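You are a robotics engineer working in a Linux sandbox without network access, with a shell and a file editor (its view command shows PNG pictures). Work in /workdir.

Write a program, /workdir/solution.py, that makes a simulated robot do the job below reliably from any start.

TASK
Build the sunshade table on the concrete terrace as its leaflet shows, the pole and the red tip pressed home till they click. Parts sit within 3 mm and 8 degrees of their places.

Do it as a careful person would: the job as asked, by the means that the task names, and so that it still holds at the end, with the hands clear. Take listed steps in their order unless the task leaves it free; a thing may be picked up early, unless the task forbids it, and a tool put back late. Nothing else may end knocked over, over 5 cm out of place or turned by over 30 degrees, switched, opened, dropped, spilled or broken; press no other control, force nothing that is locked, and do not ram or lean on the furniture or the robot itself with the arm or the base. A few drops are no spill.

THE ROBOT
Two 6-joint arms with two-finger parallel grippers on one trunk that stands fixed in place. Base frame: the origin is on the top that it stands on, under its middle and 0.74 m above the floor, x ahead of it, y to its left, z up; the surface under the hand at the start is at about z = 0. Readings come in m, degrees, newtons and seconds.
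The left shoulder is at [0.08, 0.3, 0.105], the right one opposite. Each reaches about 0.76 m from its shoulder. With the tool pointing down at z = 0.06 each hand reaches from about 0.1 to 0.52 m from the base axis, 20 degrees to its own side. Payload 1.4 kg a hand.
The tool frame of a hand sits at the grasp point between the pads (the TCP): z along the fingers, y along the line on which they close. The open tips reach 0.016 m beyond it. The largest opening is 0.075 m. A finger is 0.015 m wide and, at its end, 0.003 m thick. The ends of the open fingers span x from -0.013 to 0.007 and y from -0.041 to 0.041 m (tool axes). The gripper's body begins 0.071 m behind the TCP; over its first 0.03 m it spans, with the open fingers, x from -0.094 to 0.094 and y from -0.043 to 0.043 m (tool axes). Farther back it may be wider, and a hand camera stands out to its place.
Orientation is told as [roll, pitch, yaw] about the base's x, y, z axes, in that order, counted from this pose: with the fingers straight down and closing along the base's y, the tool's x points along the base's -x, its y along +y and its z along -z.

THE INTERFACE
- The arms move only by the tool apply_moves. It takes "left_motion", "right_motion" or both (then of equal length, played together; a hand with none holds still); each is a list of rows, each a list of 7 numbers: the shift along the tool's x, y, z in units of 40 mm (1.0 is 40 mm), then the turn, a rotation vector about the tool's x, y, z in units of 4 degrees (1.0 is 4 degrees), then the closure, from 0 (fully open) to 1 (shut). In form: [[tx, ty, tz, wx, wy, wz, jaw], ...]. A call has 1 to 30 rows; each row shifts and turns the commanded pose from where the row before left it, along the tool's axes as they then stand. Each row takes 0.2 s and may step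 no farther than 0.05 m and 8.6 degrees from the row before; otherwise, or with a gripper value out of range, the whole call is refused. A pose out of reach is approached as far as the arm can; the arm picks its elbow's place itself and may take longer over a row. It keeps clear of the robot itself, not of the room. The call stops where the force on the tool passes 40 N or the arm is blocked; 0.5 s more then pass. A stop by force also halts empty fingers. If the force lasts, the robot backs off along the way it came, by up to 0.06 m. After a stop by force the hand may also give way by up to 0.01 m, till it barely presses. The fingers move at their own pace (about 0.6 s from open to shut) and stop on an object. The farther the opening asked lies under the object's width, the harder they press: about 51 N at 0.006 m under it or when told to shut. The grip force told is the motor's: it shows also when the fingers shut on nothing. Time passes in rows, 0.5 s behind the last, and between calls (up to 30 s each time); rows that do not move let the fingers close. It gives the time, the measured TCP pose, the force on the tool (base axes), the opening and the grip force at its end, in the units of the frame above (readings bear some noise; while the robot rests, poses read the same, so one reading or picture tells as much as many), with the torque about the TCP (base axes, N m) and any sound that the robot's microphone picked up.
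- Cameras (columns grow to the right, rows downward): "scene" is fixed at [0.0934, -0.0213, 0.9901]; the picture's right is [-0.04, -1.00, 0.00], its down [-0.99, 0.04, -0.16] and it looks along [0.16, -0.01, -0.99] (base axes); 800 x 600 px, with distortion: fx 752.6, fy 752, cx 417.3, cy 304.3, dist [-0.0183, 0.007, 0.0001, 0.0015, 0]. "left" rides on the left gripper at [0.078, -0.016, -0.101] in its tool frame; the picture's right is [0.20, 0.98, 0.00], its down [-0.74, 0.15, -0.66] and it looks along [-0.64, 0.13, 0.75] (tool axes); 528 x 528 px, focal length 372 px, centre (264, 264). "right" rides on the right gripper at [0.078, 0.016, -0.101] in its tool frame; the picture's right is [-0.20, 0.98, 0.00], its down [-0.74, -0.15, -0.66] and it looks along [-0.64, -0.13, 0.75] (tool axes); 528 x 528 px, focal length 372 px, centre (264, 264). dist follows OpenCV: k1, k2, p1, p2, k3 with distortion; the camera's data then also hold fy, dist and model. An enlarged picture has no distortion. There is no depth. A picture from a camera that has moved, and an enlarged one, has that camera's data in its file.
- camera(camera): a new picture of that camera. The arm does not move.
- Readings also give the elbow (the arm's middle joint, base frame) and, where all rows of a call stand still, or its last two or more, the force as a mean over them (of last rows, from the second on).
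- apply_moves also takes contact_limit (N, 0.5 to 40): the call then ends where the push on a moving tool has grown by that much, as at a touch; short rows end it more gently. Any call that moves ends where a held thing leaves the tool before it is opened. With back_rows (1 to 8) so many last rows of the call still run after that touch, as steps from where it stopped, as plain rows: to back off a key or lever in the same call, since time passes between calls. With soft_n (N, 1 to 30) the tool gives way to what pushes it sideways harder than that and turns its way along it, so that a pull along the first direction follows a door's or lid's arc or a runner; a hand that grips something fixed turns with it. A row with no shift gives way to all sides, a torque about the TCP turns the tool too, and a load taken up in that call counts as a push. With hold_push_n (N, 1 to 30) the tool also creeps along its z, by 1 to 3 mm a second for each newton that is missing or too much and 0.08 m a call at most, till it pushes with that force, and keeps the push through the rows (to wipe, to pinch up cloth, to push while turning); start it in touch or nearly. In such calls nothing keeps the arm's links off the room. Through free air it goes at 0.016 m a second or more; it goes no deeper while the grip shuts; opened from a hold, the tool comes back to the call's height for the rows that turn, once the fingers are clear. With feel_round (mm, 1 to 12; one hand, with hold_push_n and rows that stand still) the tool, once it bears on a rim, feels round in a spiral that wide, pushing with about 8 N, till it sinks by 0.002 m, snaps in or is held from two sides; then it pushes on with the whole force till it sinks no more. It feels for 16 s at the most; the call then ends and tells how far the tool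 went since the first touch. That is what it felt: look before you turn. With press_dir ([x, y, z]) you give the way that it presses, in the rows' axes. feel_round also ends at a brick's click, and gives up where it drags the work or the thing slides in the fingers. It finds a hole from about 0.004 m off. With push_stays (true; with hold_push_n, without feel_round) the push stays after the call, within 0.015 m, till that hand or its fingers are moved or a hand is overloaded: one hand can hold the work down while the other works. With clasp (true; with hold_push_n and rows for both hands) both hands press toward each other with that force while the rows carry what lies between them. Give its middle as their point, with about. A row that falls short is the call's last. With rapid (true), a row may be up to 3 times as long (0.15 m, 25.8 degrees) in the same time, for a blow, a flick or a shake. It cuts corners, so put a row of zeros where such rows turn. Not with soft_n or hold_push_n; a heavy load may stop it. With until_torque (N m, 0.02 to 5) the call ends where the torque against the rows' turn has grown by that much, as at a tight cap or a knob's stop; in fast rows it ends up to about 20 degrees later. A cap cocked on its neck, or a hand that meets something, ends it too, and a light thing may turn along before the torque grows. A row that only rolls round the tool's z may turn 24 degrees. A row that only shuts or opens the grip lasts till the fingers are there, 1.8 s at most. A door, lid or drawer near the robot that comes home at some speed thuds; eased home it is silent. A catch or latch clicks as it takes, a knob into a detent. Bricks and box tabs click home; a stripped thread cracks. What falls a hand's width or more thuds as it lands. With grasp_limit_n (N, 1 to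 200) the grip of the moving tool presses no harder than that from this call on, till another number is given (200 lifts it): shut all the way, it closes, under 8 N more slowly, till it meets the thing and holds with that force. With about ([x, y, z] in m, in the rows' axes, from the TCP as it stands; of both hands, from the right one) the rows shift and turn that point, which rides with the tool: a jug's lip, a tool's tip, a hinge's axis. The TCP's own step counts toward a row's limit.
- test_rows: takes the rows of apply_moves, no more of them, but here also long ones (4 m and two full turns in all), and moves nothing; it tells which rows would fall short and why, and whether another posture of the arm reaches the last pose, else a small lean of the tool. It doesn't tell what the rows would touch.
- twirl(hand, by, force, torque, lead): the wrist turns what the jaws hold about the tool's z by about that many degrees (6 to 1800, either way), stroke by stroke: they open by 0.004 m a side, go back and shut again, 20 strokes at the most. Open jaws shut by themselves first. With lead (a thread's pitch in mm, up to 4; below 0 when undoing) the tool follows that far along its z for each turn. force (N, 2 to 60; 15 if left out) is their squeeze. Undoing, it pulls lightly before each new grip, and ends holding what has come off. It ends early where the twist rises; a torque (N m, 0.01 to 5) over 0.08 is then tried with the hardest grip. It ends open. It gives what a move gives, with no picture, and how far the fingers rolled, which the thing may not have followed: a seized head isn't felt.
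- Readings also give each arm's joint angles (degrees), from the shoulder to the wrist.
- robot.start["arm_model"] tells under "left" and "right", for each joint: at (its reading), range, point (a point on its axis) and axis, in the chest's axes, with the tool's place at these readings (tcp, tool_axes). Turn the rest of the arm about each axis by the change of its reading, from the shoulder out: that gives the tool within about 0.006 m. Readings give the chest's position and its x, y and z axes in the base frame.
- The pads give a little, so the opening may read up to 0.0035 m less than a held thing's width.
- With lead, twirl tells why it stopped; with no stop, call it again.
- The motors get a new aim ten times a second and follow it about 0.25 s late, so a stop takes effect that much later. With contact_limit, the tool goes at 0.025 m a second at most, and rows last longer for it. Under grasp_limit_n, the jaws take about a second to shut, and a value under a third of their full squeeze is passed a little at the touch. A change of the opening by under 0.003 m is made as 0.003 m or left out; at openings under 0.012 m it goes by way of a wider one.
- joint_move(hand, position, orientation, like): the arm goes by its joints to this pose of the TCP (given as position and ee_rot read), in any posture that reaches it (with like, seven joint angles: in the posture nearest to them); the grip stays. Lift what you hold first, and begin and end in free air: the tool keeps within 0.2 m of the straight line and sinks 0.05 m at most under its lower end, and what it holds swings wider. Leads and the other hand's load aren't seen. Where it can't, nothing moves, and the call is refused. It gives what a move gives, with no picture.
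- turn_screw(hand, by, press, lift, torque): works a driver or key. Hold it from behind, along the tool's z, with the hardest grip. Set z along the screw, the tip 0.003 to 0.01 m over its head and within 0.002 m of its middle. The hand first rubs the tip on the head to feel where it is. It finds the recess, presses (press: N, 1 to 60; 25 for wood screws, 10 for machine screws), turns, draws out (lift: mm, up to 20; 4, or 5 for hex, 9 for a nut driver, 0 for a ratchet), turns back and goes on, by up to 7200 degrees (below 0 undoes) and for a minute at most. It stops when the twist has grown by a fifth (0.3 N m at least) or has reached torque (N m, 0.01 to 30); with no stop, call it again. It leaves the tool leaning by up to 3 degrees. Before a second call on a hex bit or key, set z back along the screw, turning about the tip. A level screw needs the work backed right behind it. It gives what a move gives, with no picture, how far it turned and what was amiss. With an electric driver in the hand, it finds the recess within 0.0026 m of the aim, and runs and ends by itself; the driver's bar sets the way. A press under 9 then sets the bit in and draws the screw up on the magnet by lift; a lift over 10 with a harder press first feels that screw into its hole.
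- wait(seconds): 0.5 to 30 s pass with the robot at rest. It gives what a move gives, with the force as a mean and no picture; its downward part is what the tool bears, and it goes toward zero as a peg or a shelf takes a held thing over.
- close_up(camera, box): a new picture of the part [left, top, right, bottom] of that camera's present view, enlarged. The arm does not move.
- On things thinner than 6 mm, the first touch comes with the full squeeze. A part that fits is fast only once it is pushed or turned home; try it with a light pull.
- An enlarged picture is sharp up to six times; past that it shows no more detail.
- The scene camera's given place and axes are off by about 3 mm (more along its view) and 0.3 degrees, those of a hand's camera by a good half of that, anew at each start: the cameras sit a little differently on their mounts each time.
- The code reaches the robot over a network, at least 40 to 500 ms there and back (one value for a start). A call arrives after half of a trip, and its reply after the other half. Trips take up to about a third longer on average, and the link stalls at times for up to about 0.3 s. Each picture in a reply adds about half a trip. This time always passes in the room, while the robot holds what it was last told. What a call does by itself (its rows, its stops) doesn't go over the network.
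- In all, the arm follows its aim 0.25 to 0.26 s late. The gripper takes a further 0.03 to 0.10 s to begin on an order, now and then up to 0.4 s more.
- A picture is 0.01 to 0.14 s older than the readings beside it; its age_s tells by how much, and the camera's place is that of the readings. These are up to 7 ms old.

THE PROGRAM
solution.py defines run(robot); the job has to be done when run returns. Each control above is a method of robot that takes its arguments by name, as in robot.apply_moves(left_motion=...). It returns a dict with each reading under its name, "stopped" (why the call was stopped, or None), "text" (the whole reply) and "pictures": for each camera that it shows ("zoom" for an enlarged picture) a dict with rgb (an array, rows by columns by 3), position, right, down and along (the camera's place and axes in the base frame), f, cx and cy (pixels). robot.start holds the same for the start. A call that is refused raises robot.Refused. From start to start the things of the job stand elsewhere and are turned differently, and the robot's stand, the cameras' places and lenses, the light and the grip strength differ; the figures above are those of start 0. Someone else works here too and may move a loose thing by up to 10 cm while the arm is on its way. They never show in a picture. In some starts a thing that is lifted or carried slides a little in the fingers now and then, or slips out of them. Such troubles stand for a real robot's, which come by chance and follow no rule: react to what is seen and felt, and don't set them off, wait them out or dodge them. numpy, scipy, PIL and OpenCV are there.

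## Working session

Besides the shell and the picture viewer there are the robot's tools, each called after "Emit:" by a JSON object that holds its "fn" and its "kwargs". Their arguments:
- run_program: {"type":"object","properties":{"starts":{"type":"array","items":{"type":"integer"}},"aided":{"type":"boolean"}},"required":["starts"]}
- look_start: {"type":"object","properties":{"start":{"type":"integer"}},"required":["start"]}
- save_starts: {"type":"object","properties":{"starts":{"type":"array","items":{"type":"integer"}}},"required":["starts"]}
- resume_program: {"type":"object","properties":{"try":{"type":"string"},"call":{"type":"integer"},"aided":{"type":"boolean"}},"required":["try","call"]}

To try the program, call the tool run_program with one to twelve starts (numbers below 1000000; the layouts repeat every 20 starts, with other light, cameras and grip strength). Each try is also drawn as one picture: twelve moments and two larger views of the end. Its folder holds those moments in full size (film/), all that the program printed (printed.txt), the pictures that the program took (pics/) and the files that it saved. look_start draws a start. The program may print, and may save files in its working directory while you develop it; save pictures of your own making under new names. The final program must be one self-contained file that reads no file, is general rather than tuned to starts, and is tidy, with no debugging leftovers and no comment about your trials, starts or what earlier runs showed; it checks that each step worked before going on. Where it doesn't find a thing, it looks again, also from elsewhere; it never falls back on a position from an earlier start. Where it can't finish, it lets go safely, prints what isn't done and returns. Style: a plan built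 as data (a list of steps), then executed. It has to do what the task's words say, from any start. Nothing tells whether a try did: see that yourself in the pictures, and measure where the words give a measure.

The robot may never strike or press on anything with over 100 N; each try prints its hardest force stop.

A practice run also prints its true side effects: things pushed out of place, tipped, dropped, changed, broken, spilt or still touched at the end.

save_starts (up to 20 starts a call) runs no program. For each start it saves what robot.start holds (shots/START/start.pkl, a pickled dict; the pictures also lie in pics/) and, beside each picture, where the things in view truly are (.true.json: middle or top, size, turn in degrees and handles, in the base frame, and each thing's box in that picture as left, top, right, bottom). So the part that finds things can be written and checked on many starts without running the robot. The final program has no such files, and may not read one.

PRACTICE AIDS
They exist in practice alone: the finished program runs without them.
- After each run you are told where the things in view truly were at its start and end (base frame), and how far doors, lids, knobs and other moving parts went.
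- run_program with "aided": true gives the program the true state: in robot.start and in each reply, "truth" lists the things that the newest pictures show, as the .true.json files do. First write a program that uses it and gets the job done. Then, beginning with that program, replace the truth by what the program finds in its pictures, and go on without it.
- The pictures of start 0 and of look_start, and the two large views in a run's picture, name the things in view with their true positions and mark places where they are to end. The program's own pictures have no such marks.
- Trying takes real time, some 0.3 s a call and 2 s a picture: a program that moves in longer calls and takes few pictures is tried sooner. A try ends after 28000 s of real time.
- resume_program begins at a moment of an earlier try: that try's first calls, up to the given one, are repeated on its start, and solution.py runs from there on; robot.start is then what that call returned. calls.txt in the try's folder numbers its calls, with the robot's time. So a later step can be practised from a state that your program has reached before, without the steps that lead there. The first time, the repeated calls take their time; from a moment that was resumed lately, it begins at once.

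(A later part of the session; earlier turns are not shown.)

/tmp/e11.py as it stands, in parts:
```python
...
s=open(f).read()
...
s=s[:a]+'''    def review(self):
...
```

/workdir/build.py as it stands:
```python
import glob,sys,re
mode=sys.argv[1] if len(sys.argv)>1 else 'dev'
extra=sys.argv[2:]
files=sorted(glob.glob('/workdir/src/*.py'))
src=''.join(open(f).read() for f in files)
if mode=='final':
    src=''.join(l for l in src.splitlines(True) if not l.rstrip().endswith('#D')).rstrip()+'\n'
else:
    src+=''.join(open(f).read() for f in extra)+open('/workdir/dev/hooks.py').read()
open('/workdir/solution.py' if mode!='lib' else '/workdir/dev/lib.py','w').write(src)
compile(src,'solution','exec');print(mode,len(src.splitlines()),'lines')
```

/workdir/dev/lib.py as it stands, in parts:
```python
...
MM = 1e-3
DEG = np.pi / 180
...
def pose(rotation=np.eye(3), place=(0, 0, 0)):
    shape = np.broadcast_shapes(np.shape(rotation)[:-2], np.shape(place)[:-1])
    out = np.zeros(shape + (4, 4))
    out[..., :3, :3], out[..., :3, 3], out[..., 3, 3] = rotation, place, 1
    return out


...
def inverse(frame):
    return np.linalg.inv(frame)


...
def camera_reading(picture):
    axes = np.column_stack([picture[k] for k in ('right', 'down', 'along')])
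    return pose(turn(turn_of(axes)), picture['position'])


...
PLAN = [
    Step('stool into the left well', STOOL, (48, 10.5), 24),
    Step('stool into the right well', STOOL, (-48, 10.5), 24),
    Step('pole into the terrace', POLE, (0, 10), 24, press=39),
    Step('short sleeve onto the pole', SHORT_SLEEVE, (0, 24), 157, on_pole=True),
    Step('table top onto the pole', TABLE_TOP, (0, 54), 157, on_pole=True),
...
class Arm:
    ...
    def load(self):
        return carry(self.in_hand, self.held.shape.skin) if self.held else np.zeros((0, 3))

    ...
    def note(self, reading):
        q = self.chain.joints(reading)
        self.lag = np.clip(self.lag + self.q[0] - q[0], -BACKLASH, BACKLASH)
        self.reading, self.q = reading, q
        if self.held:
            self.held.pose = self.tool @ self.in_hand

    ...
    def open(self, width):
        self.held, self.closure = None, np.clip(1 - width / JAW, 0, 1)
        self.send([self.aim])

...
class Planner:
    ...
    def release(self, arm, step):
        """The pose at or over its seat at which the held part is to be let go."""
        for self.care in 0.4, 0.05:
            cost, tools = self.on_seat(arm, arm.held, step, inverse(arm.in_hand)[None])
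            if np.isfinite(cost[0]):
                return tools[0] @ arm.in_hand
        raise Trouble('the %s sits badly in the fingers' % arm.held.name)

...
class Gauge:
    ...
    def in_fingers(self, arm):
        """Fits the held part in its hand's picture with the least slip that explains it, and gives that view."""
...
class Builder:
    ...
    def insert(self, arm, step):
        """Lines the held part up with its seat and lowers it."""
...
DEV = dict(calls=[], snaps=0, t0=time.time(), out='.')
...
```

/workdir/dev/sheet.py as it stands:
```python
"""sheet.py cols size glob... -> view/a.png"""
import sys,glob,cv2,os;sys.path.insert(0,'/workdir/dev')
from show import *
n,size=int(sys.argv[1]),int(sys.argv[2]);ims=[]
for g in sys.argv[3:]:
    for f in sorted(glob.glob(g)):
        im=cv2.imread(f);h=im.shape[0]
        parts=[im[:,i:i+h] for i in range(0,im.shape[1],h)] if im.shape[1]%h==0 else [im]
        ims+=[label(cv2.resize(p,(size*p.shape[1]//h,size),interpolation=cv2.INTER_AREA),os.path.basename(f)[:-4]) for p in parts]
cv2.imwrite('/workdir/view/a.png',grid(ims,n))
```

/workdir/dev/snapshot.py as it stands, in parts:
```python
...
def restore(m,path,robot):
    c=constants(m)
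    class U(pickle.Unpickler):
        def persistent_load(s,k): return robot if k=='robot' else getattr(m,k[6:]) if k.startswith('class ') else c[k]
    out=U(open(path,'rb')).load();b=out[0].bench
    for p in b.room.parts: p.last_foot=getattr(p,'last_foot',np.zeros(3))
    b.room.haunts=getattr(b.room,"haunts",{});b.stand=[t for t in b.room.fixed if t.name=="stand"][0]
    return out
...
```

Emit:
{"fn": "run_program", "kwargs": {"starts": [60,69], "aided": true}}

```text
start 60: the program ran to its end; ended at 1320 s after 843 calls; force stops 0; side effects: none; picture: runs/028_start60/film.png
truly, at the start (base frame, m): toy stool middle [0.247, -0.026, 0.025], turned -84.0 degrees; toy stool middle [0.327, -0.31, 0.013], turned -153.0 degrees; short paper sleeve middle [0.241, 0.05, 0.021], turned 106.0 degrees; round table top middle [0.38, 0.17, 0.015], turned -90.0 degrees; long paper sleeve middle [0.256, 0.115, 0.031], turned 121.0 degrees; large canopy middle [0.38, -0.147, 0.027], turned -90.0 degrees; small canopy middle [0.241, -0.289, 0.018], turned 42.0 degrees; bamboo pole middle [0.385, 0.265, 0.084], turned 90.0 degrees; sunshade tip middle [0.237, 0.262, 0.013], turned -171.0 degrees; tower staircase middle [0.275, -0.5, 0.035], turned -90.0 degrees; water chute middle [0.438, -0.567, 0.048], turned -90.0 degrees; wooden parts holder middle [0.41, -0.575, 0.044], turned -90.0 degrees; beaded lane line middle [0.375, -0.575, 0.023], turned -90.0 degrees; sunshade work board middle [0.34, 0.02, 0.012], turned -90.0 degrees; concrete terrace middle [0.33, 0.02, 0.015], turned -90.0 degrees; slide tower middle [0.275, -0.58, 0.041], turned -90.0 degrees
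truly, at the end (base frame, m): toy stool middle [0.33, 0.068, 0.029], turned -74.0 degrees; toy stool middle [0.33, -0.028, 0.029], turned 30.0 degrees; short paper sleeve middle [0.33, 0.02, 0.039], turned 93.0 degrees; round table top middle [0.33, 0.02, 0.058], turned -117.0 degrees; long paper sleeve middle [0.33, 0.019, 0.087], turned 113.0 degrees; large canopy middle [0.33, 0.017, 0.109], turned -90.0 degrees; small canopy middle [0.329, 0.02, 0.132], turned 150.0 degrees; sunshade tip middle [0.33, 0.02, 0.158], turned 72.0 degrees; concrete terrace middle [0.33, 0.02, 0.015], turned -90.0 degrees; sunshade work board middle [0.34, 0.02, 0.012], turned -90.0 degrees
The sunshade table is built.

start 69: the program ran to its end; ended at 1431 s after 792 calls; force stops 0; side effects: none; picture: runs/028_start69/film.png
truly, at the start (base frame, m): toy stool middle [0.249, -0.298, 0.025], turned -146.0 degrees; toy stool middle [0.191, -0.227, 0.013], turned -78.0 degrees; short paper sleeve middle [0.282, 0.252, 0.021], turned 75.0 degrees; round table top middle [0.38, 0.12, 0.015], turned -90.0 degrees; long paper sleeve middle [0.439, 0.22, 0.031], turned 12.0 degrees; large canopy middle [0.363, -0.178, 0.027], turned 89.0 degrees; small canopy middle [0.328, -0.324, 0.02], turned 159.0 degrees; bamboo pole middle [0.385, 0.212, 0.084], turned 90.0 degrees; sunshade tip middle [0.243, 0.022, 0.013], turned 126.0 degrees; concrete terrace middle [0.33, -0.03, 0.015], turned -90.0 degrees; tower staircase middle [0.275, -0.55, 0.035], turned -90.0 degrees; sunshade work board middle [0.34, -0.03, 0.012], turned -90.0 degrees; sunshade table leaflet middle [0.592, -0.039, 0.133], turned -90.0 degrees; water chute middle [0.438, -0.617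, 0.048], turned -90.0 degrees; wooden parts holder middle [0.41, -0.625, 0.044], turned -90.0 degrees; beaded lane line middle [0.375, -0.625, 0.023], turned -90.0 degrees
truly, at the end (base frame, m): toy stool middle [0.33, 0.018, 0.029], turned -65.0 degrees; toy stool middle [0.33, -0.077, 0.029], turned 111.0 degrees; short paper sleeve middle [0.33, -0.03, 0.039], turned 59.0 degrees; round table top middle [0.33, -0.03, 0.058], turned -103.0 degrees; large canopy middle [0.33, -0.028, 0.109], turned 110.0 degrees; small canopy middle [0.329, -0.03, 0.132], turned -130.0 degrees; sunshade tip middle [0.33, -0.03, 0.158], turned -78.0 degrees
table top onto the pole: the left arm was stopped: stopped in row 1 (left hand): the held thing left the tool; the commanded pose is now the measured one
The sunshade table is built.
```

```bash
cd /workdir && awk '/===== pole/{f=1} /===== short/{f=0} f' runs/028_start60/log.txt | cut -c1-220; cat dev/snapshot.py; cat dev/t29.py; for k in 294 305 316 359; do cat runs/027_start60/pics/${k}_zoom.json; echo; done
```

```text
[289 106s] ===== pole into the terrace
[294 108s] terrace [ 0.1 -0.1  0. ] 0.0 deg 0.97 441
[294 109s] plan bamboo pole left 3.3
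[297 109s]   relook [ 1.1  0.  -0.3]
[297 109s]   support bamboo pole 0.70 0.91 202
[304 109s]   gripped left width 6.7 of 8.0 left -0.7
[308 109s]   support bamboo pole 0.79 0.82 174
[308 109s]   in hand [-1.4  0.6 -1.5] [ 0.3  0.1 -0.1] width 6.7
[310 110s]   support bamboo pole 0.76 0.67 177
[310 110s]   in hand [-0.2 -0.1 -1.7] [ 0.1  0.4 -0. ] width 6.7
[315 114s]   outcomes [(4, array([-0.3,  1.2])), (4, array([-0.3,  1.1]))]
[315 114s]   line up [-0.7 -0.1 12.9] tilt [-0.3  1.2] drift [-0.2 -0.1  0.4] ways [ 138.4 -156.8] [[71, 95], [92, 97]]
[329 114s]   entered, left 0.8
[331 115s]   support bamboo pole 1.00 0.96 129
[331 115s]   measured [-0.5  0.1  7.2] tilt [ 0.1 -0.2] turn -0.4
[337 115s] TEXT ['heard: snap'] None
[341 115s]   lowered, left 0.3 drop 0 lever 14
[348 115s]   TRUE bamboo pole [ 0.  0. 84.] {'yaw': 40.0, 'tilt': 0} terrace [330.  20.  15.] {'yaw': -90.0, 'tilt': 0}
"""snapshot.py RUN...: replays a try with its own source and pickles the builder at chosen moments into RUN/state/"""
import sys,os,pickle,importlib.util,io
sys.path.insert(0,'/workdir/dev')
from replay import *
def constants(m):
    c={}
    for k,v in vars(m).items():
        if k.isupper() and isinstance(v,(m.Box,m.Lathe,m.Kind)): c[k]=v
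        if isinstance(v,m.Kind): c[k+'.shape']=v.shape
    for i,s in enumerate(m.PLAN): c['PLAN%d'%i]=s
    return c
def dump(m,obj,path):
    ids={id(v):k for k,v in constants(m).items()}
    class P(pickle.Pickler):
        def persistent_id(s,o):
            if isinstance(o,m.Recorder): return 'robot'
            if isinstance(o,type) and o.__module__==m.__name__: return 'class '+o.__name__
            if isinstance(o,m.View): o.maps={}
            return ids.get(id(o))
    with open(path,'wb') as f: P(f,2).dump(obj)
def restore(m,path,robot):
    c=constants(m)
    class U(pickle.Unpickler):
        def persistent_load(s,k): return robot if k=='robot' else getattr(m,k[6:]) if k.startswith('class ') else c[k]
    out=U(open(path,'rb')).load();b=out[0].bench
    for p in b.room.parts: p.last_foot=getattr(p,'last_foot',np.zeros(3))
    b.room.haunts=getattr(b.room,"haunts",{});b.stand=[t for t in b.room.fixed if t.name=="stand"][0]
    return out
if __name__=='__main__':
  for run in sys.argv[1:]:
    spec=importlib.util.spec_from_file_location('old',run+'/solution.py');m=importlib.util.module_from_spec(spec);sys.modules['old']=m;spec.loader.exec_module(m)
    m.log=m.trace=m.snap=lambda *a:None;m.DEV['out']='/tmp';os.makedirs(run+'/state',exist_ok=True);B=[]
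    def hook(cls,name):
        f=getattr(cls,name)
        def g(self,*a):
            if name=='attempt': B[:]=[self]
            scene=B[0].bench.scene;tone=scene.tone;rgb=scene.rgb;scene.tone=scene.rgb=None
            dump(m,(B[0],a),'%s/state/%04d_%s.pkl'%(run,len(m.DEV['calls']),name));scene.tone,scene.rgb=tone,rgb
            return f(self,*a)
        setattr(cls,name,g)
    hook(m.Builder,'attempt');hook(m.Builder,'insert');hook(m.Gauge,'in_fingers');hook(m.Gauge,'line_up');hook(m.Gauge,'measure');hook(m.Gauge,'before_grip')
    try: m.plain_run(m.Recorder(Replay(run)))
    except End as e: print(e)
    print(run,len(m.DEV['calls']),flush=True)
"""in_fingers on snapshots against the true tilt"""
import sys,glob,os;sys.path.insert(0,'dev')
import lib,snapshot
from lib import *
from replay import Replay,End
lib.log=lambda *a:None;DEV['out']='view'
if not os.environ.get('SNAP'): lib.snap=lambda *a:None
only=os.environ.get('ONLY','red tip')
for run in sys.argv[1:]:
    rp=Replay(run)
    for f in sorted(glob.glob(run+'/state/*_in_fingers.pkl')):
        rp.i=i=int(os.path.basename(f)[:4]);DEV['calls'][:]=[(0,0,{})]*i
        b,(arm,)=snapshot.restore(lib,f,rp);p=arm.held
        if only!='all' and p.name not in only: continue
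        before=arm.in_hand;t0=np.arccos(p.pose[2,2])/DEG
        try: v=b.gauge.in_fingers(arm)
        except Trouble as e: print(f,e);continue
        tr=[t for t in rp.calls[rp.i-1][2]['truth'] if t['name']==TRUE_NAMES.get(p.name,p.name)]
        tr=min(tr,key=lambda t:norm(t['centre']-p.middle)) if tr else {'tilt':np.nan}
        d=inverse(shift(z=9*MM))@arm.in_hand@inverse(before)@shift(z=9*MM)
        e=unit(carry(inverse(p.pose),v.eye[None])[0])
        print(run[-7:],i,p.name,'prior %.1f fit %.1f true %.1f'%(t0,np.arccos(p.pose[2,2])/DEG,tr['tilt']),'change',d[:3,3]/MM,turn_of(d[:3,:3])/DEG,'eye z %.2f'%e[2],'sup %.2f'%support([v],p,b.room.blockers())[0])
{"position": [0.2813, 0.2535, 0.2608], "right": [-0.2348, 0.9678, -0.0905], "down": [0.5067, 0.2014, 0.8383], "along": [0.8296, 0.151, -0.5376], "f": 568.5, "cx": 257.1, "cy": 404.0, "age_s": 0.029}
{"position": [0.2839, 0.251, 0.2545], "right": [-0.2264, 0.9706, -0.0817], "down": [0.5168, 0.1908, 0.8346], "along": [0.8257, 0.1467, -0.5447], "f": 471.5, "cx": 257.7, "cy": 335.1, "age_s": 0.028}
{"position": [0.286, 0.2419, 0.2814], "right": [-0.2272, 0.973, -0.041], "down": [0.5697, 0.167, 0.8047], "along": [0.7898, 0.1595, -0.5923], "f": 524.4, "cx": 254.1, "cy": 372.7, "age_s": 0.053}
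{"position": [0.2885, 0.2391, 0.2787], "right": [-0.226, 0.9739, -0.0229], "down": [0.5784, 0.153, 0.8013], "along": [0.7839, 0.1678, -0.5978], "f": 523.0, "cx": 254.8, "cy": 371.7, "age_s": 0.043}
```

```bash
cd /workdir && sed -i 's/m.plain_run(m.Recorder(Replay(run)))/m.plain_run(m.Recorder(Replay(run,int(os.environ.get("STOP",0)) or None)))/' dev/snapshot.py && (STOP=345 python3 dev/snapshot.py runs/028_start60 & STOP=520 python3 dev/snapshot.py runs/028_start69; wait); ls runs/028_start60/state runs/028_start69/state
```

```text
end of record
runs/028_start60 345
table top onto the pole: the left arm was stopped: stopped in row 1 (left hand): the held thing left the tool; the commanded pose is now the measured one
end of record
runs/028_start69 520
runs/028_start60/state:
0068_attempt.pkl
0082_before_grip.pkl
0100_in_fingers.pkl
0101_insert.pkl
0103_in_fingers.pkl
0103_line_up.pkl
0138_measure.pkl
0153_measure.pkl
0154_attempt.pkl
0164_before_grip.pkl
0177_in_fingers.pkl
0180_in_fingers.pkl
0209_before_grip.pkl
0223_in_fingers.pkl
0225_insert.pkl
0227_in_fingers.pkl
0227_line_up.pkl
0276_measure.pkl
0287_measure.pkl
0289_attempt.pkl
0296_before_grip.pkl
0307_in_fingers.pkl
0308_insert.pkl
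0309_in_fingers.pkl
0309_line_up.pkl
0329_measure.pkl

runs/028_start69/state:
0069_attempt.pkl
0083_before_grip.pkl
0093_in_fingers.pkl
0094_insert.pkl
0096_in_fingers.pkl
0096_line_up.pkl
0117_measure.pkl
0129_measure.pkl
0131_attempt.pkl
0140_before_grip.pkl
0151_in_fingers.pkl
0153_in_fingers.pkl
0182_before_grip.pkl
0193_in_fingers.pkl
0195_insert.pkl
0198_in_fingers.pkl
0198_line_up.pkl
0219_measure.pkl
0233_measure.pkl
0235_attempt.pkl
0242_before_grip.pkl
0255_in_fingers.pkl
0256_insert.pkl
0258_in_fingers.pkl
0258_line_up.pkl
0284_measure.pkl
0303_attempt.pkl
0313_before_grip.pkl
0329_in_fingers.pkl
0330_insert.pkl
0332_in_fingers.pkl
0332_line_up.pkl
0347_measure.pkl
0381_measure.pkl
0383_attempt.pkl
0390_before_grip.pkl
0404_attempt.pkl
0412_before_grip.pkl
0430_in_fingers.pkl
0433_insert.pkl
0435_in_fingers.pkl
0435_line_up.pkl
0456_measure.pkl
0474_measure.pkl
0475_attempt.pkl
0483_before_grip.pkl
0496_in_fingers.pkl
0497_insert.pkl
0499_in_fingers.pkl
0499_line_up.pkl
0513_measure.pkl
```

```bash
cd /workdir && ls runs/027_start69/pics/*.png | sed 's/.*\///' | sort -n | awk '{n=$0+0} n>445 && n<640' | tr '\n' ' '; python3 dev/sheet.py 2 600 runs/027_start69/pics/451_scene.png runs/027_start69/pics/543_scene.png runs/027_start69/pics/554_scene.png runs/027_start69/pics/563_scene.png
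```

```text
446_zoom.png 451_scene.png 452_zoom.png 455_zoom.png 467_zoom.png 471_zoom.png 475_zoom.png 476_zoom.png 489_zoom.png 532_zoom.png 533_zoom.png 536_zoom.png 538_zoom.png 543_scene.png 544_zoom.png 545_zoom.png 546_zoom.png 547_zoom.png 548_zoom.png 549_zoom.png 554_scene.png 555_zoom.png 556_zoom.png 557_zoom.png 558_zoom.png 559_zoom.png 563_scene.png 564_zoom.png 565_zoom.png 566_zoom.png 567_zoom.png 568_zoom.png 569_zoom.png 573_left.png 574_left.png 579_right.png 580_right.png 585_left.png 586_left.png 587_zoom.png 588_zoom.png 589_zoom.png 590_zoom.png 591_zoom.png 593_left.png 594_zoom.png 595_zoom.png 596_zoom.png 597_zoom.png 598_zoom.png 602_right.png 605_right.png 606_right.png 611_left.png 613_left.png 614_left.png 617_right.png 618_right.png 620_right.png 621_right.png 626_zoom.png 628_zoom.png 632_zoom.png 633_zoom.png 635_scene.png 636_zoom.png 637_zoom.png 638_zoom.png 639_zoom.png 
```

View /workdir/view/a.png

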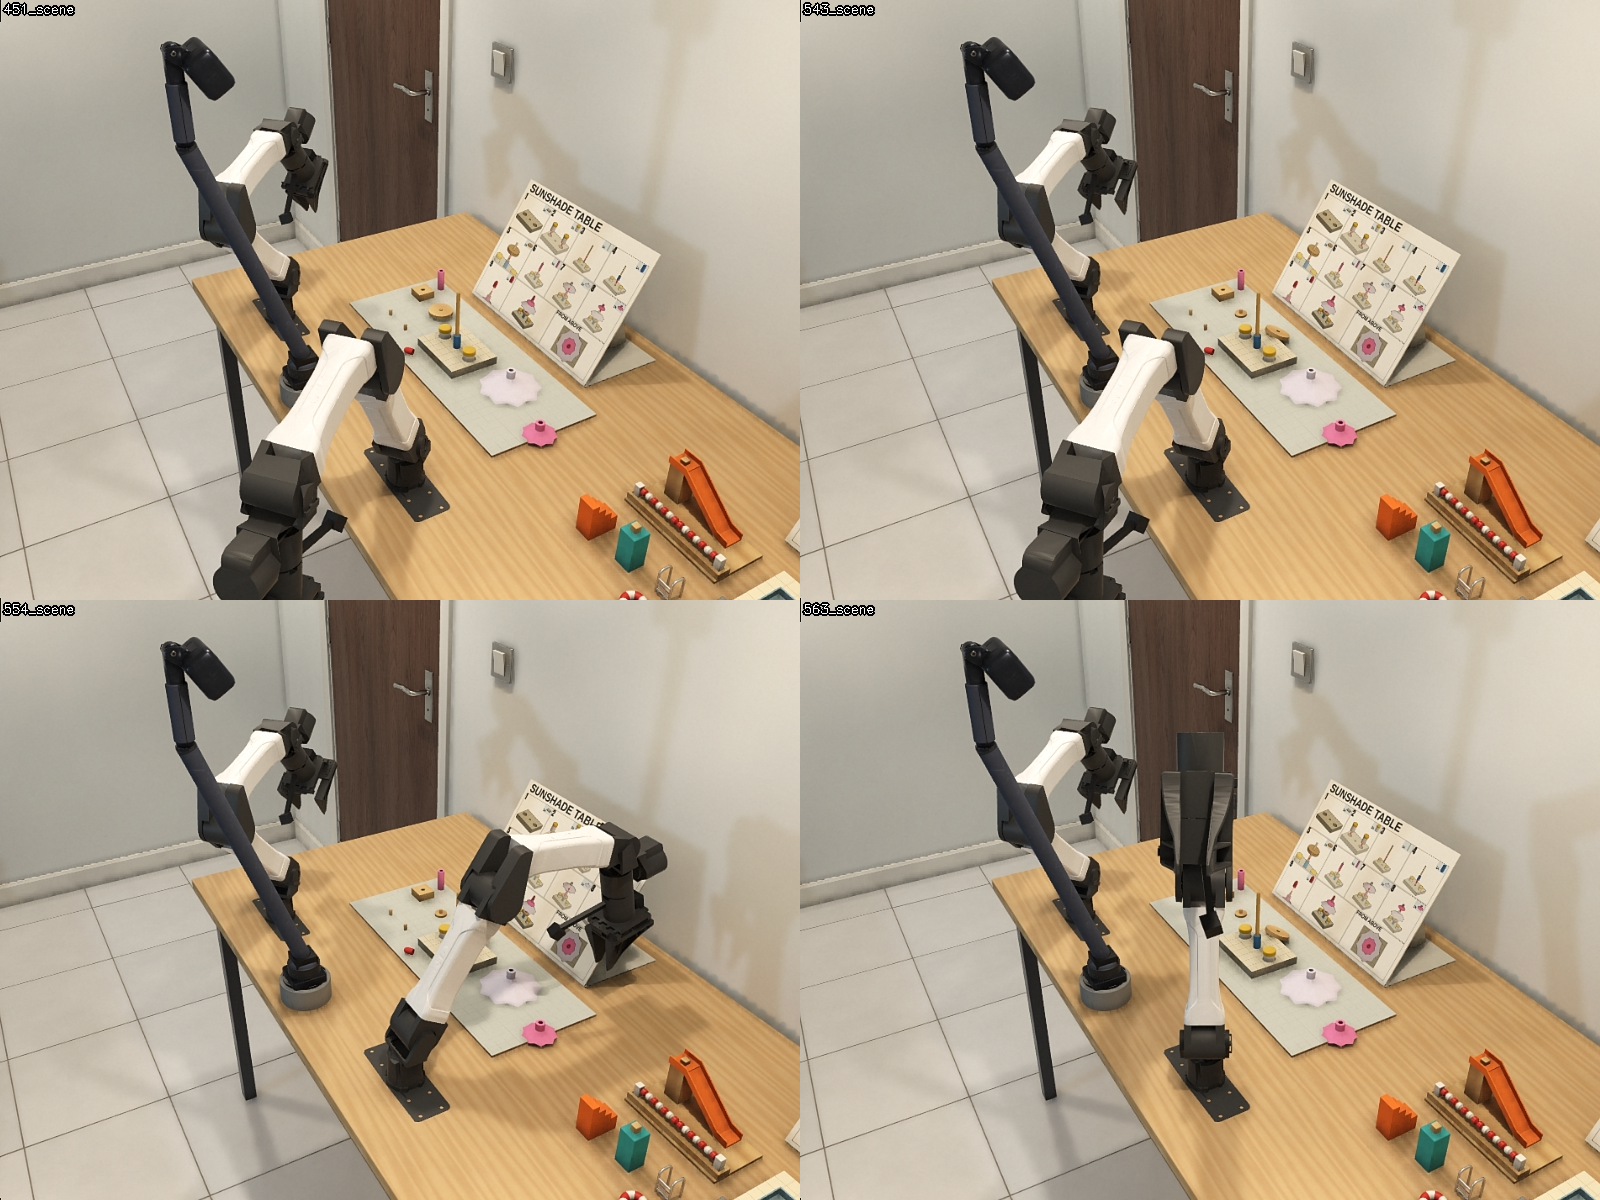

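```bash
cd /workdir && P=runs/027_start69/pics; python3 dev/sheet.py 4 400 $P/467_zoom.png $P/471_zoom.png $P/475_zoom.png $P/476_zoom.png $P/489_zoom.png $P/532_zoom.png $P/533_zoom.png $P/536_zoom.png $P/538_zoom.png $P/544_zoom.png $P/546_zoom.png $P/547_zoom.png
```

```text
(no output)
```

View /workdir/view/a.png

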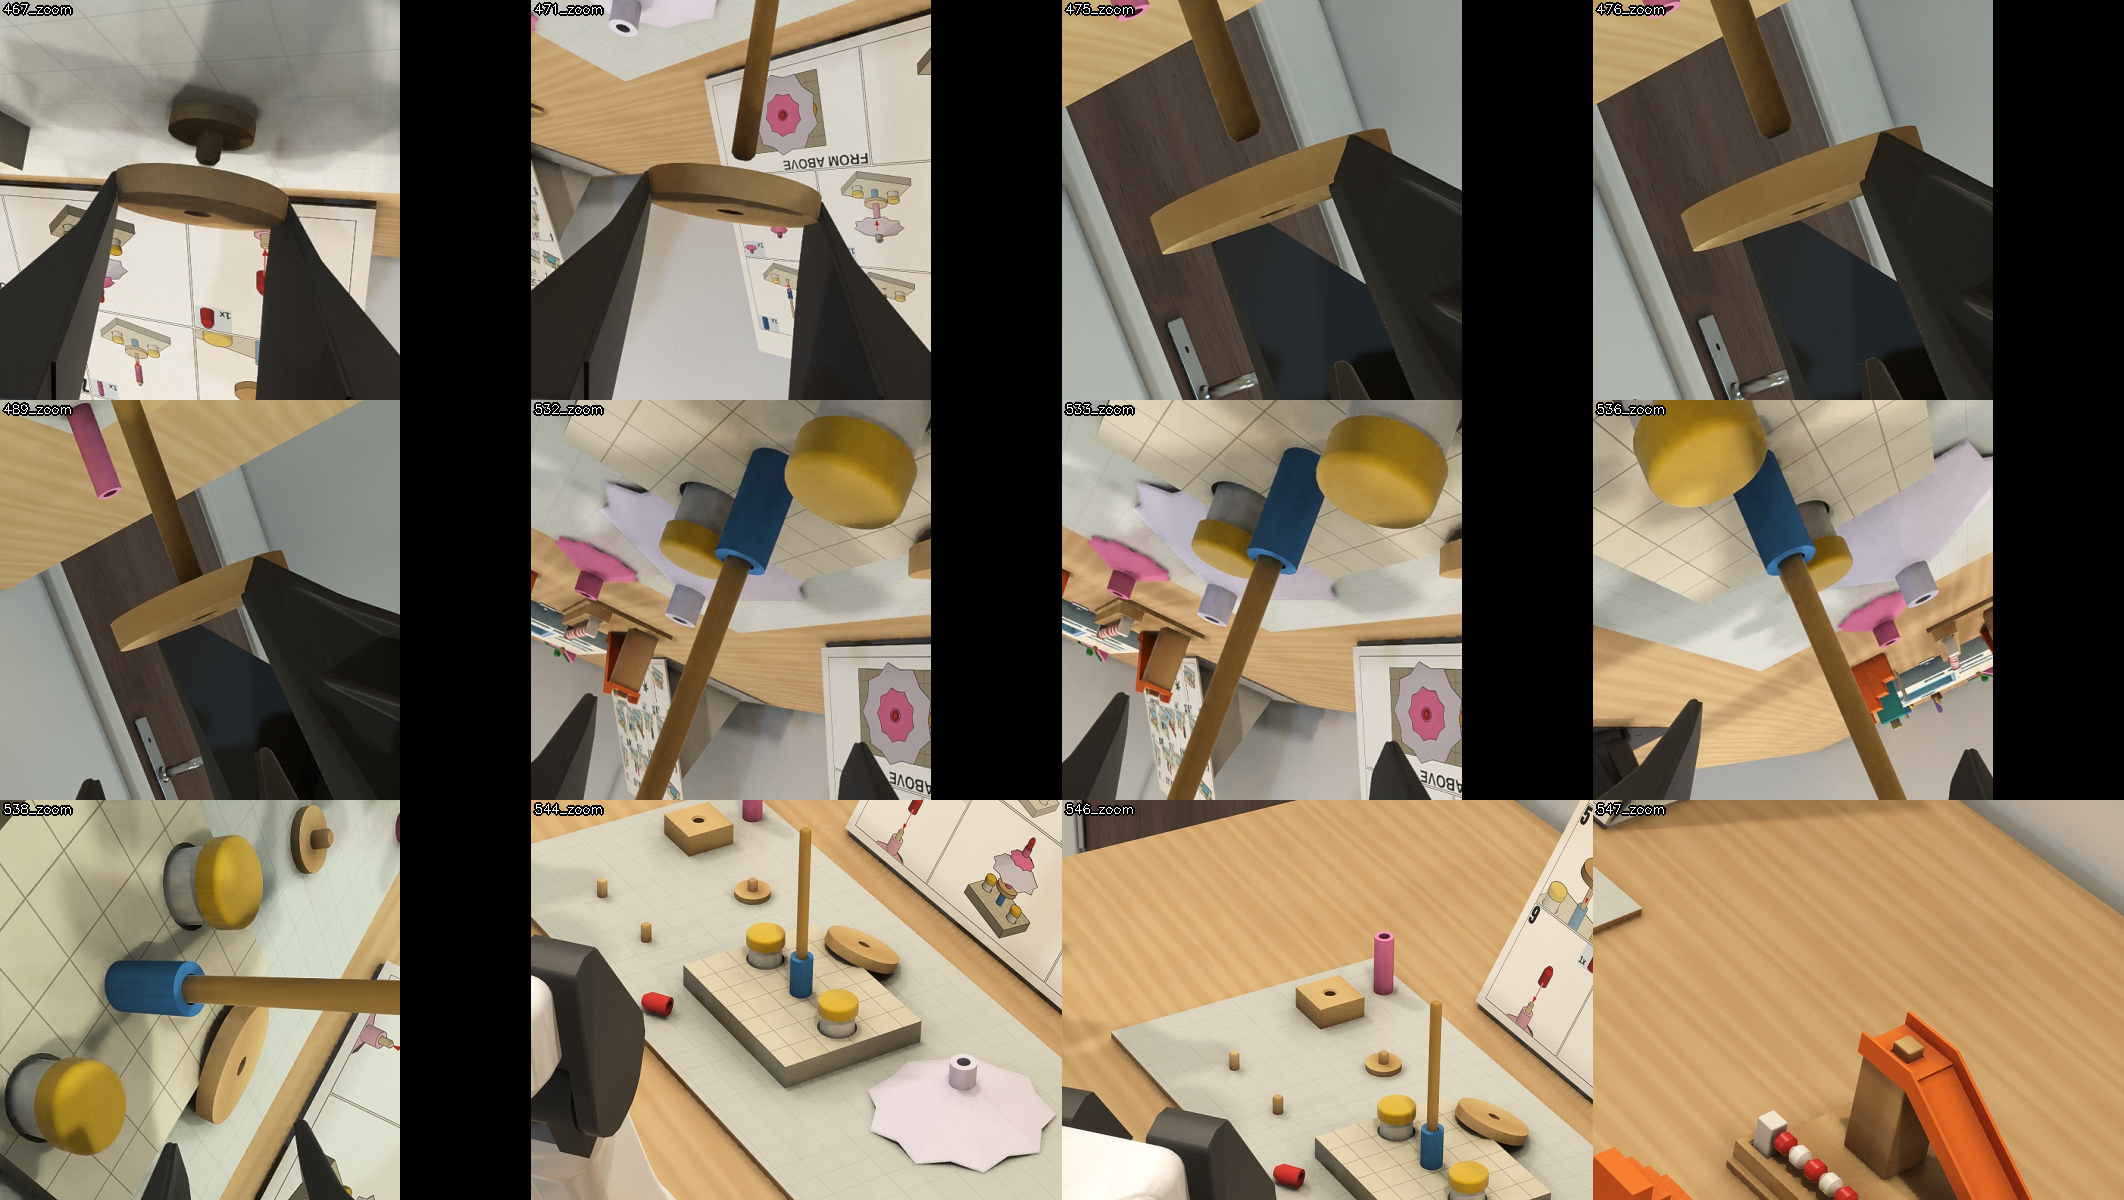

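```bash
cd /workdir && ls runs/027_start69/pics | grep json | sort -n | awk -F_ '$1<=489' | wc -l; awk 'NR>=410 && NR<=500{printf "%s %.1f %s | ", $1,$2-p,substr($4,1,2)} {p=$2}' runs/027_start69/calls.txt; echo; for k in 467 471 475 489 532; do cat runs/027_start69/pics/${k}_zoom.json; echo; done;  awk '/===== table top/{f=1} /===== long/{f=0} f' runs/028_start69/log.txt | cut -c1-220
```

```text
101
410 3.6 ap | 411 4.3 ap | 412 0.2 cl | 413 1.1 ap | 414 1.1 ap | 415 1.2 ap | 416 0.9 ap | 417 2.5 ap | 418 0.9 ap | 419 1.4 ap | 420 1.6 ap | 421 1.4 ap | 422 1.0 ap | 423 0.9 ap | 424 0.2 cl | 425 4.5 ap | 426 1.4 ap | 427 0.9 ap | 428 0.1 cl | 429 8.3 ap | 430 3.3 ap | 431 0.2 cl | 432 0.2 cl | 433 2.1 ap | 434 1.4 ap | 435 1.4 ap | 436 1.2 ap | 437 0.9 ap | 438 1.0 ap | 439 0.9 ap | 440 0.9 ap | 441 0.9 ap | 442 0.9 ap | 443 0.9 ap | 444 0.9 ap | 445 0.2 cl | 446 1.1 ap | 447 1.0 ap | 448 0.8 ap | 449 1.1 ap | 450 1.2 ap | 451 1.1 ap | 452 0.9 ap | 453 1.5 ap | 454 1.4 ap | 455 5.1 ap | 456 1.4 ap | 457 0.9 ap | 458 0.9 ap | 459 1.4 ap | 460 1.4 ap | 461 1.3 ap | 462 0.9 ap | 463 0.9 ap | 464 1.7 ap | 465 1.5 ap | 466 0.9 ap | 467 5.1 ap | 468 1.5 ap | 469 0.9 ap | 470 0.9 ap | 471 0.8 ap | 472 1.5 ap | 473 1.7 ap | 474 5.1 ap | 475 1.5 ap | 476 0.9 ap | 477 0.9 ap | 478 0.9 ap | 479 0.9 ap | 480 0.9 ap | 481 1.5 ap | 482 1.1 ap | 483 1.4 ap | 484 1.4 ap | 485 1.1 ap | 486 8.2 ap | 487 0.2 cl | 488 0.3 cl | 489 7.0 ap | 490 0.2 cl | 491 7.3 ap | 492 0.2 cl | 493 7.7 ap | 494 1.1 ap | 495 7.7 ap | 496 4.5 ap | 497 0.2 ca | 498 0.3 cl | 499 0.7 cl | 500 1.4 cl | 
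{"position": [0.2573, 0.1704, 0.0608], "right": [0.332, 0.9298, -0.1591], "down": [0.159, 0.1112, 0.981], "along": [0.9297, -0.3511, -0.1109], "f": 578.6, "cx": 260.1, "cy": 332.5, "age_s": 0.042}
{"position": [0.2311, 0.0641, 0.2007], "right": [0.6396, 0.7493, -0.1715], "down": [0.1935, 0.059, 0.9793], "along": [0.7439, -0.6596, -0.1073], "f": 580.3, "cx": 262.4, "cy": 332.0, "age_s": 0.019}
{"position": [0.2488, -0.2722, 0.1928], "right": [-0.8627, 0.3472, 0.3677], "down": [0.2377, -0.3634, 0.9008], "along": [0.4463, 0.8646, 0.231], "f": 1421.3, "cx": 202.8, "cy": 723.1, "age_s": 0.044}
{"position": [0.2485, -0.2719, 0.1926], "right": [-0.8631, 0.3456, 0.3682], "down": [0.2388, -0.3633, 0.9005], "along": [0.4449, 0.8653, 0.2311], "f": 1043.3, "cx": 227.5, "cy": 640.3, "age_s": 0.045}
{"position": [0.2736, 0.1352, 0.111], "right": [0.8229, 0.4095, -0.3938], "down": [0.3268, 0.2257, 0.9177], "along": [0.4647, -0.8839, 0.0518], "f": 748.6, "cx": 251.9, "cy": 532.0, "age_s": 0.045}
[383 134s] ===== table top onto the pole
[388 135s] terrace [ 0.1 -0.1  0. ] 0.0 deg 0.98 391
[388 137s] plan round table top left 4.9
[391 137s]   relook [0.3 1.1 0.1]
[391 137s]   support round table top 0.97 0.98 99
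[395 137s]   gripped left width 51.2 of 55.6 left -0.2
[397 138s] TEXT ['stopped in row 1 (left hand): the held thing left the tool; the commanded pose is now the measured one'] stopped in row 1 (left hand): the held thing left the tool; the commanded pose is now the measure
[397 138s] TROUBLE the left arm was stopped: stopped in row 1 (left hand): the held thing left the tool; the commanded pose is now the measured one
[404 138s] ===== table top onto the pole
[407 138s] terrace [-0. -0.  0.] 0.0 deg 0.98 391
[408 138s]   support round table top 0.97 0.98 101
[408 138s]   at round table top [ 49.4 149.9  15. ] tilt 0.0 err [ 0.7 -0.2  0. ] true tilt 0
[408 141s] plan round table top right 5.5
[413 145s]   relook [0.3 0.6 1.3]
[413 145s]   support round table top 0.99 0.99 98
[424 145s]   gripped right width 55.0 of 55.6 left -0.8
[433 145s]   support round table top 1.00 0.94 88
[433 145s]   in hand [-0.4 -0.1 -0.1] [-0.  0.  0.] width 55.0
[437 147s]   support round table top 1.00 0.94 82
[437 147s]   in hand [-0.4  0.1  0.4] [-0.   0.1  0. ] width 54.8
[439 149s]   outcomes [(4, array([ 0.8, -0.1]))]
[439 149s]   line up [0.4 0.1 9.5] tilt [ 0.8 -0.1] drift [-0.8  0.  -0.6] ways [-145.6   93.3] [[100, 100], [97, 83]]
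[456 149s]   entered, left 0.2
[458 149s]   support round table top 0.99 0.86 31
[458 149s]   measured [ 0.1 -0.  96.7] tilt [-0.3 -0.3] turn -0.0
[470 149s]   lowered, left -0.7 drop 32 lever 115
[475 154s]   support round table top 0.99 0.99 90
[475 154s]   measured [ 0.3 -0.1 -0.1] tilt [0. 0.] turn 0.0
[475 154s]   TRUE round table top [ 0.  0. 58.] {'yaw': -103.0, 'tilt': 0} terrace [330. -30.  15.] {'yaw': -90.0, 'tilt': 0}
```

```bash
cd /workdir && ls dev; cat dev/t33.py; grep -l resume dev/*.py
```

```text
an2.py
drop.py
e18.py
e19.py
ed.py
en.py
exp1.py
exp2.py
exp3.py
exp4.py
exp5.py
final_a.py
hooks.py
jump.py
jumps.py
kin.py
lib.py
lint.py
lu.py
mv.py
plot.py
poses.pkl
probe_body.py
replay.py
scene.pkl
sheet.py
show.py
snapshot.py
t1.py
t10.py
t11.py
t12.py
t12b.py
t13.py
t14.py
t15.py
t16.py
t17.py
t18.py
t19.py
t2.py
t20.py
t21.py
t22.py
t23.py
t24.py
t25.py
t26.py
t27.py
t28.py
t29.py
t3.py
t30.py
t31.py
t32.py
t33.py
t34.py
t35.py
t36.py
t37.py
t38.py
t39.py
t4.py
t40.py
t5.py
t6.py
t7.py
t8.py
tr.py
turn.py
vis.py
yw.py
"""survey on snapshots: close-ups are the recorded ones that cover the point, else cut from the whole picture"""
import sys,glob,os,time;sys.path.insert(0,'dev')
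import lib,snapshot
from lib import *
from replay import *
DEV['out']='view'
if not os.environ.get('SNAP'): lib.snap=lambda *a:None
def job(run,f,rp):
    i=int(os.path.basename(f)[:4]);b,_=snapshot.restore(lib,f,rp)
    j=next(k for k in range(i,len(rp.calls)) if rp.calls[k][0]=='camera' and rp.calls[k][1]['camera']=='scene')
    for k in range(i,j):
        if rp.calls[k][0]=='apply_moves':
            for a in b.room.arms: a.drift=np.eye(4);a.note(tool_reading(rp.calls[k][2],a.hand))
    DEV['calls'][:]=[(0,0,{})]*j+[rp.calls[j]];DEV['ter']=None
    zooms=[];k=j+1
    while rp.calls[k][0]=='close_up': zooms.append(rp.calls[k]);k+=1
    whole=decode(rp.calls[j][2])['pictures']['scene']
    def photo(robot,camera,w,point,span):
        if point is None: return whole
        px=w.pixels(point);half=max(w.size[0]/12,.5*span*w.focal/norm(point-w.eye))
        for z in zooms:
            l,t,r,bo=z[1]['box']
            if abs(px-[(l+r)/2,(t+bo)/2]).max()<.3*half and .7<(bo-t)/2/half<1.5: return decode(z[2])['pictures']['zoom']
        v=View(whole,w.pose);s=300/half;o=px-[half*4/3,half];print('      (cut)')
        return dict(rgb=cv2.warpAffine(v.rgb,np.array([[s,0,-o[0]*s],[0,s,-o[1]*s]]),(800,600),flags=cv2.INTER_CUBIC),f=v.focal*s,cx=(v.centre[0]-o[0])*s+.5,cy=(v.centre[1]-o[1])*s+.5)
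    lib.photograph=photo
    for p in b.finder.loose():
        if os.environ.get('LOSE','-') in p.name: p.pose=None
    t=time.time();print('==',run,i);b.finder.sweep(b.bench);print('%.0f s'%(time.time()-t))
for run in sys.argv[1:]:
    run,_,at=run.partition(':');rp=Replay(run)
    job(run,sorted(glob.glob(run+'/state/*%s_attempt.pkl'%at))[0],rp)
```

```bash
cd /workdir && python3 build.py lib && cat > dev/t41.py <<'EOF'
"""in_fingers on the picture of the failed pole grip"""
import sys,json;sys.path.insert(0,'dev')
import lib,snapshot
from lib import *
DEV['out']='view'
def pic(f):
    p=json.load(open(f+'.json'));p['rgb']=cv2.imread(f+'.png')[...,::-1].copy();return p
class R:
    start=pickle.load(open('runs/028_start60/rec.pkl','rb'))
    def close_up(s,**k): return {'pictures':{'zoom':s.p}}
r=R()
b,(arm,)=snapshot.restore(lib,'runs/028_start60/state/0307_in_fingers.pkl',r)
print('grasp',inverse(arm.in_hand)[:3]*[1,1,1,1000], arm.q/DEG)
for k in 305,316,359:
    r.p=pic('runs/027_start60/pics/%d_zoom'%k)
    arm.note(camera_reading(r.p)@inverse(arm.bracket));DEV['calls'][:]=[0]*k
    print('q',arm.q/DEG,'foot',arm.held.pose[:3,3]/MM,'axis',arm.held.pose[:2,2]/DEG)
    b.gauge.in_fingers(arm)
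    print('foot',arm.held.pose[:3,3]/MM,'axis',arm.held.pose[:2,2]/DEG)
    try: print(b.planner.release(arm,PLAN[2])[:3,3])
    except Trouble as e: print(e)
EOF
rm -f view/snap/*; python3 dev/t41.py; python3 dev/sheet.py 3 560 'view/snap/*'
```

```text
lib 2267 lines
grasp [[ -1.    0.    0.3  -0.8]
 [  0.    1.   -0.    0. ]
 [ -0.3  -0.   -1.  138.3]] [-4.8  7.2 69.9 85.9 -0.4 -7. ]
q [-4.9  7.7 69.6 86.2 -0.5 -6.8] foot [383.8 262.9  38.9] axis [0.1 2.3]
[305]   support bamboo pole 0.61 0.91 178
[305]   support bamboo pole 0.68 0.86 179
[305]   support bamboo pole 0.66 0.87 194
[305]   support bamboo pole 0.82 0.92 194
[305]   in hand [ 3.5  1.  18.7] [-0.4 -4.   0.1] width 6.7
foot [394.2 264.1  20. ] axis [-3.9  1.8]
the bamboo pole sits badly in the fingers
q [-6.8 12.5 58.7 96.2 -2.1 -8.2] foot [380.6 261.7  40.9] axis [-0.2  0.3]
[316]   support bamboo pole 0.72 0.93 209
[316]   support bamboo pole 0.75 0.93 208
[316]   support bamboo pole 0.62 0.95 207
[316]   support bamboo pole 0.50 1.00 217
[316]   in hand [ 0.3 -0.  -0.5] [ 0.1 -0.1 -0. ] width 6.7
foot [380.5 261.3  41.3] axis [-0.3  0.4]
the bamboo pole sits badly in the fingers
q [-7.5 13.4 58.3 96.3 -3.1 -8.6] foot [380.5 262.4  38. ] axis [ 0.3 -0.5]
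[359]   support bamboo pole 0.45 0.80 216
[359]   support bamboo pole 0.79 0.89 207
[359]   support bamboo pole 0.71 0.94 204
[359]   support bamboo pole 0.69 0.96 218
[359]   in hand [0.5 0.1 0.1] [ 0.6 -8.5 -0.1] width 6.7
foot [401.9 261.   39. ] axis [-8.1  0.1]
the bamboo pole sits badly in the fingers
```

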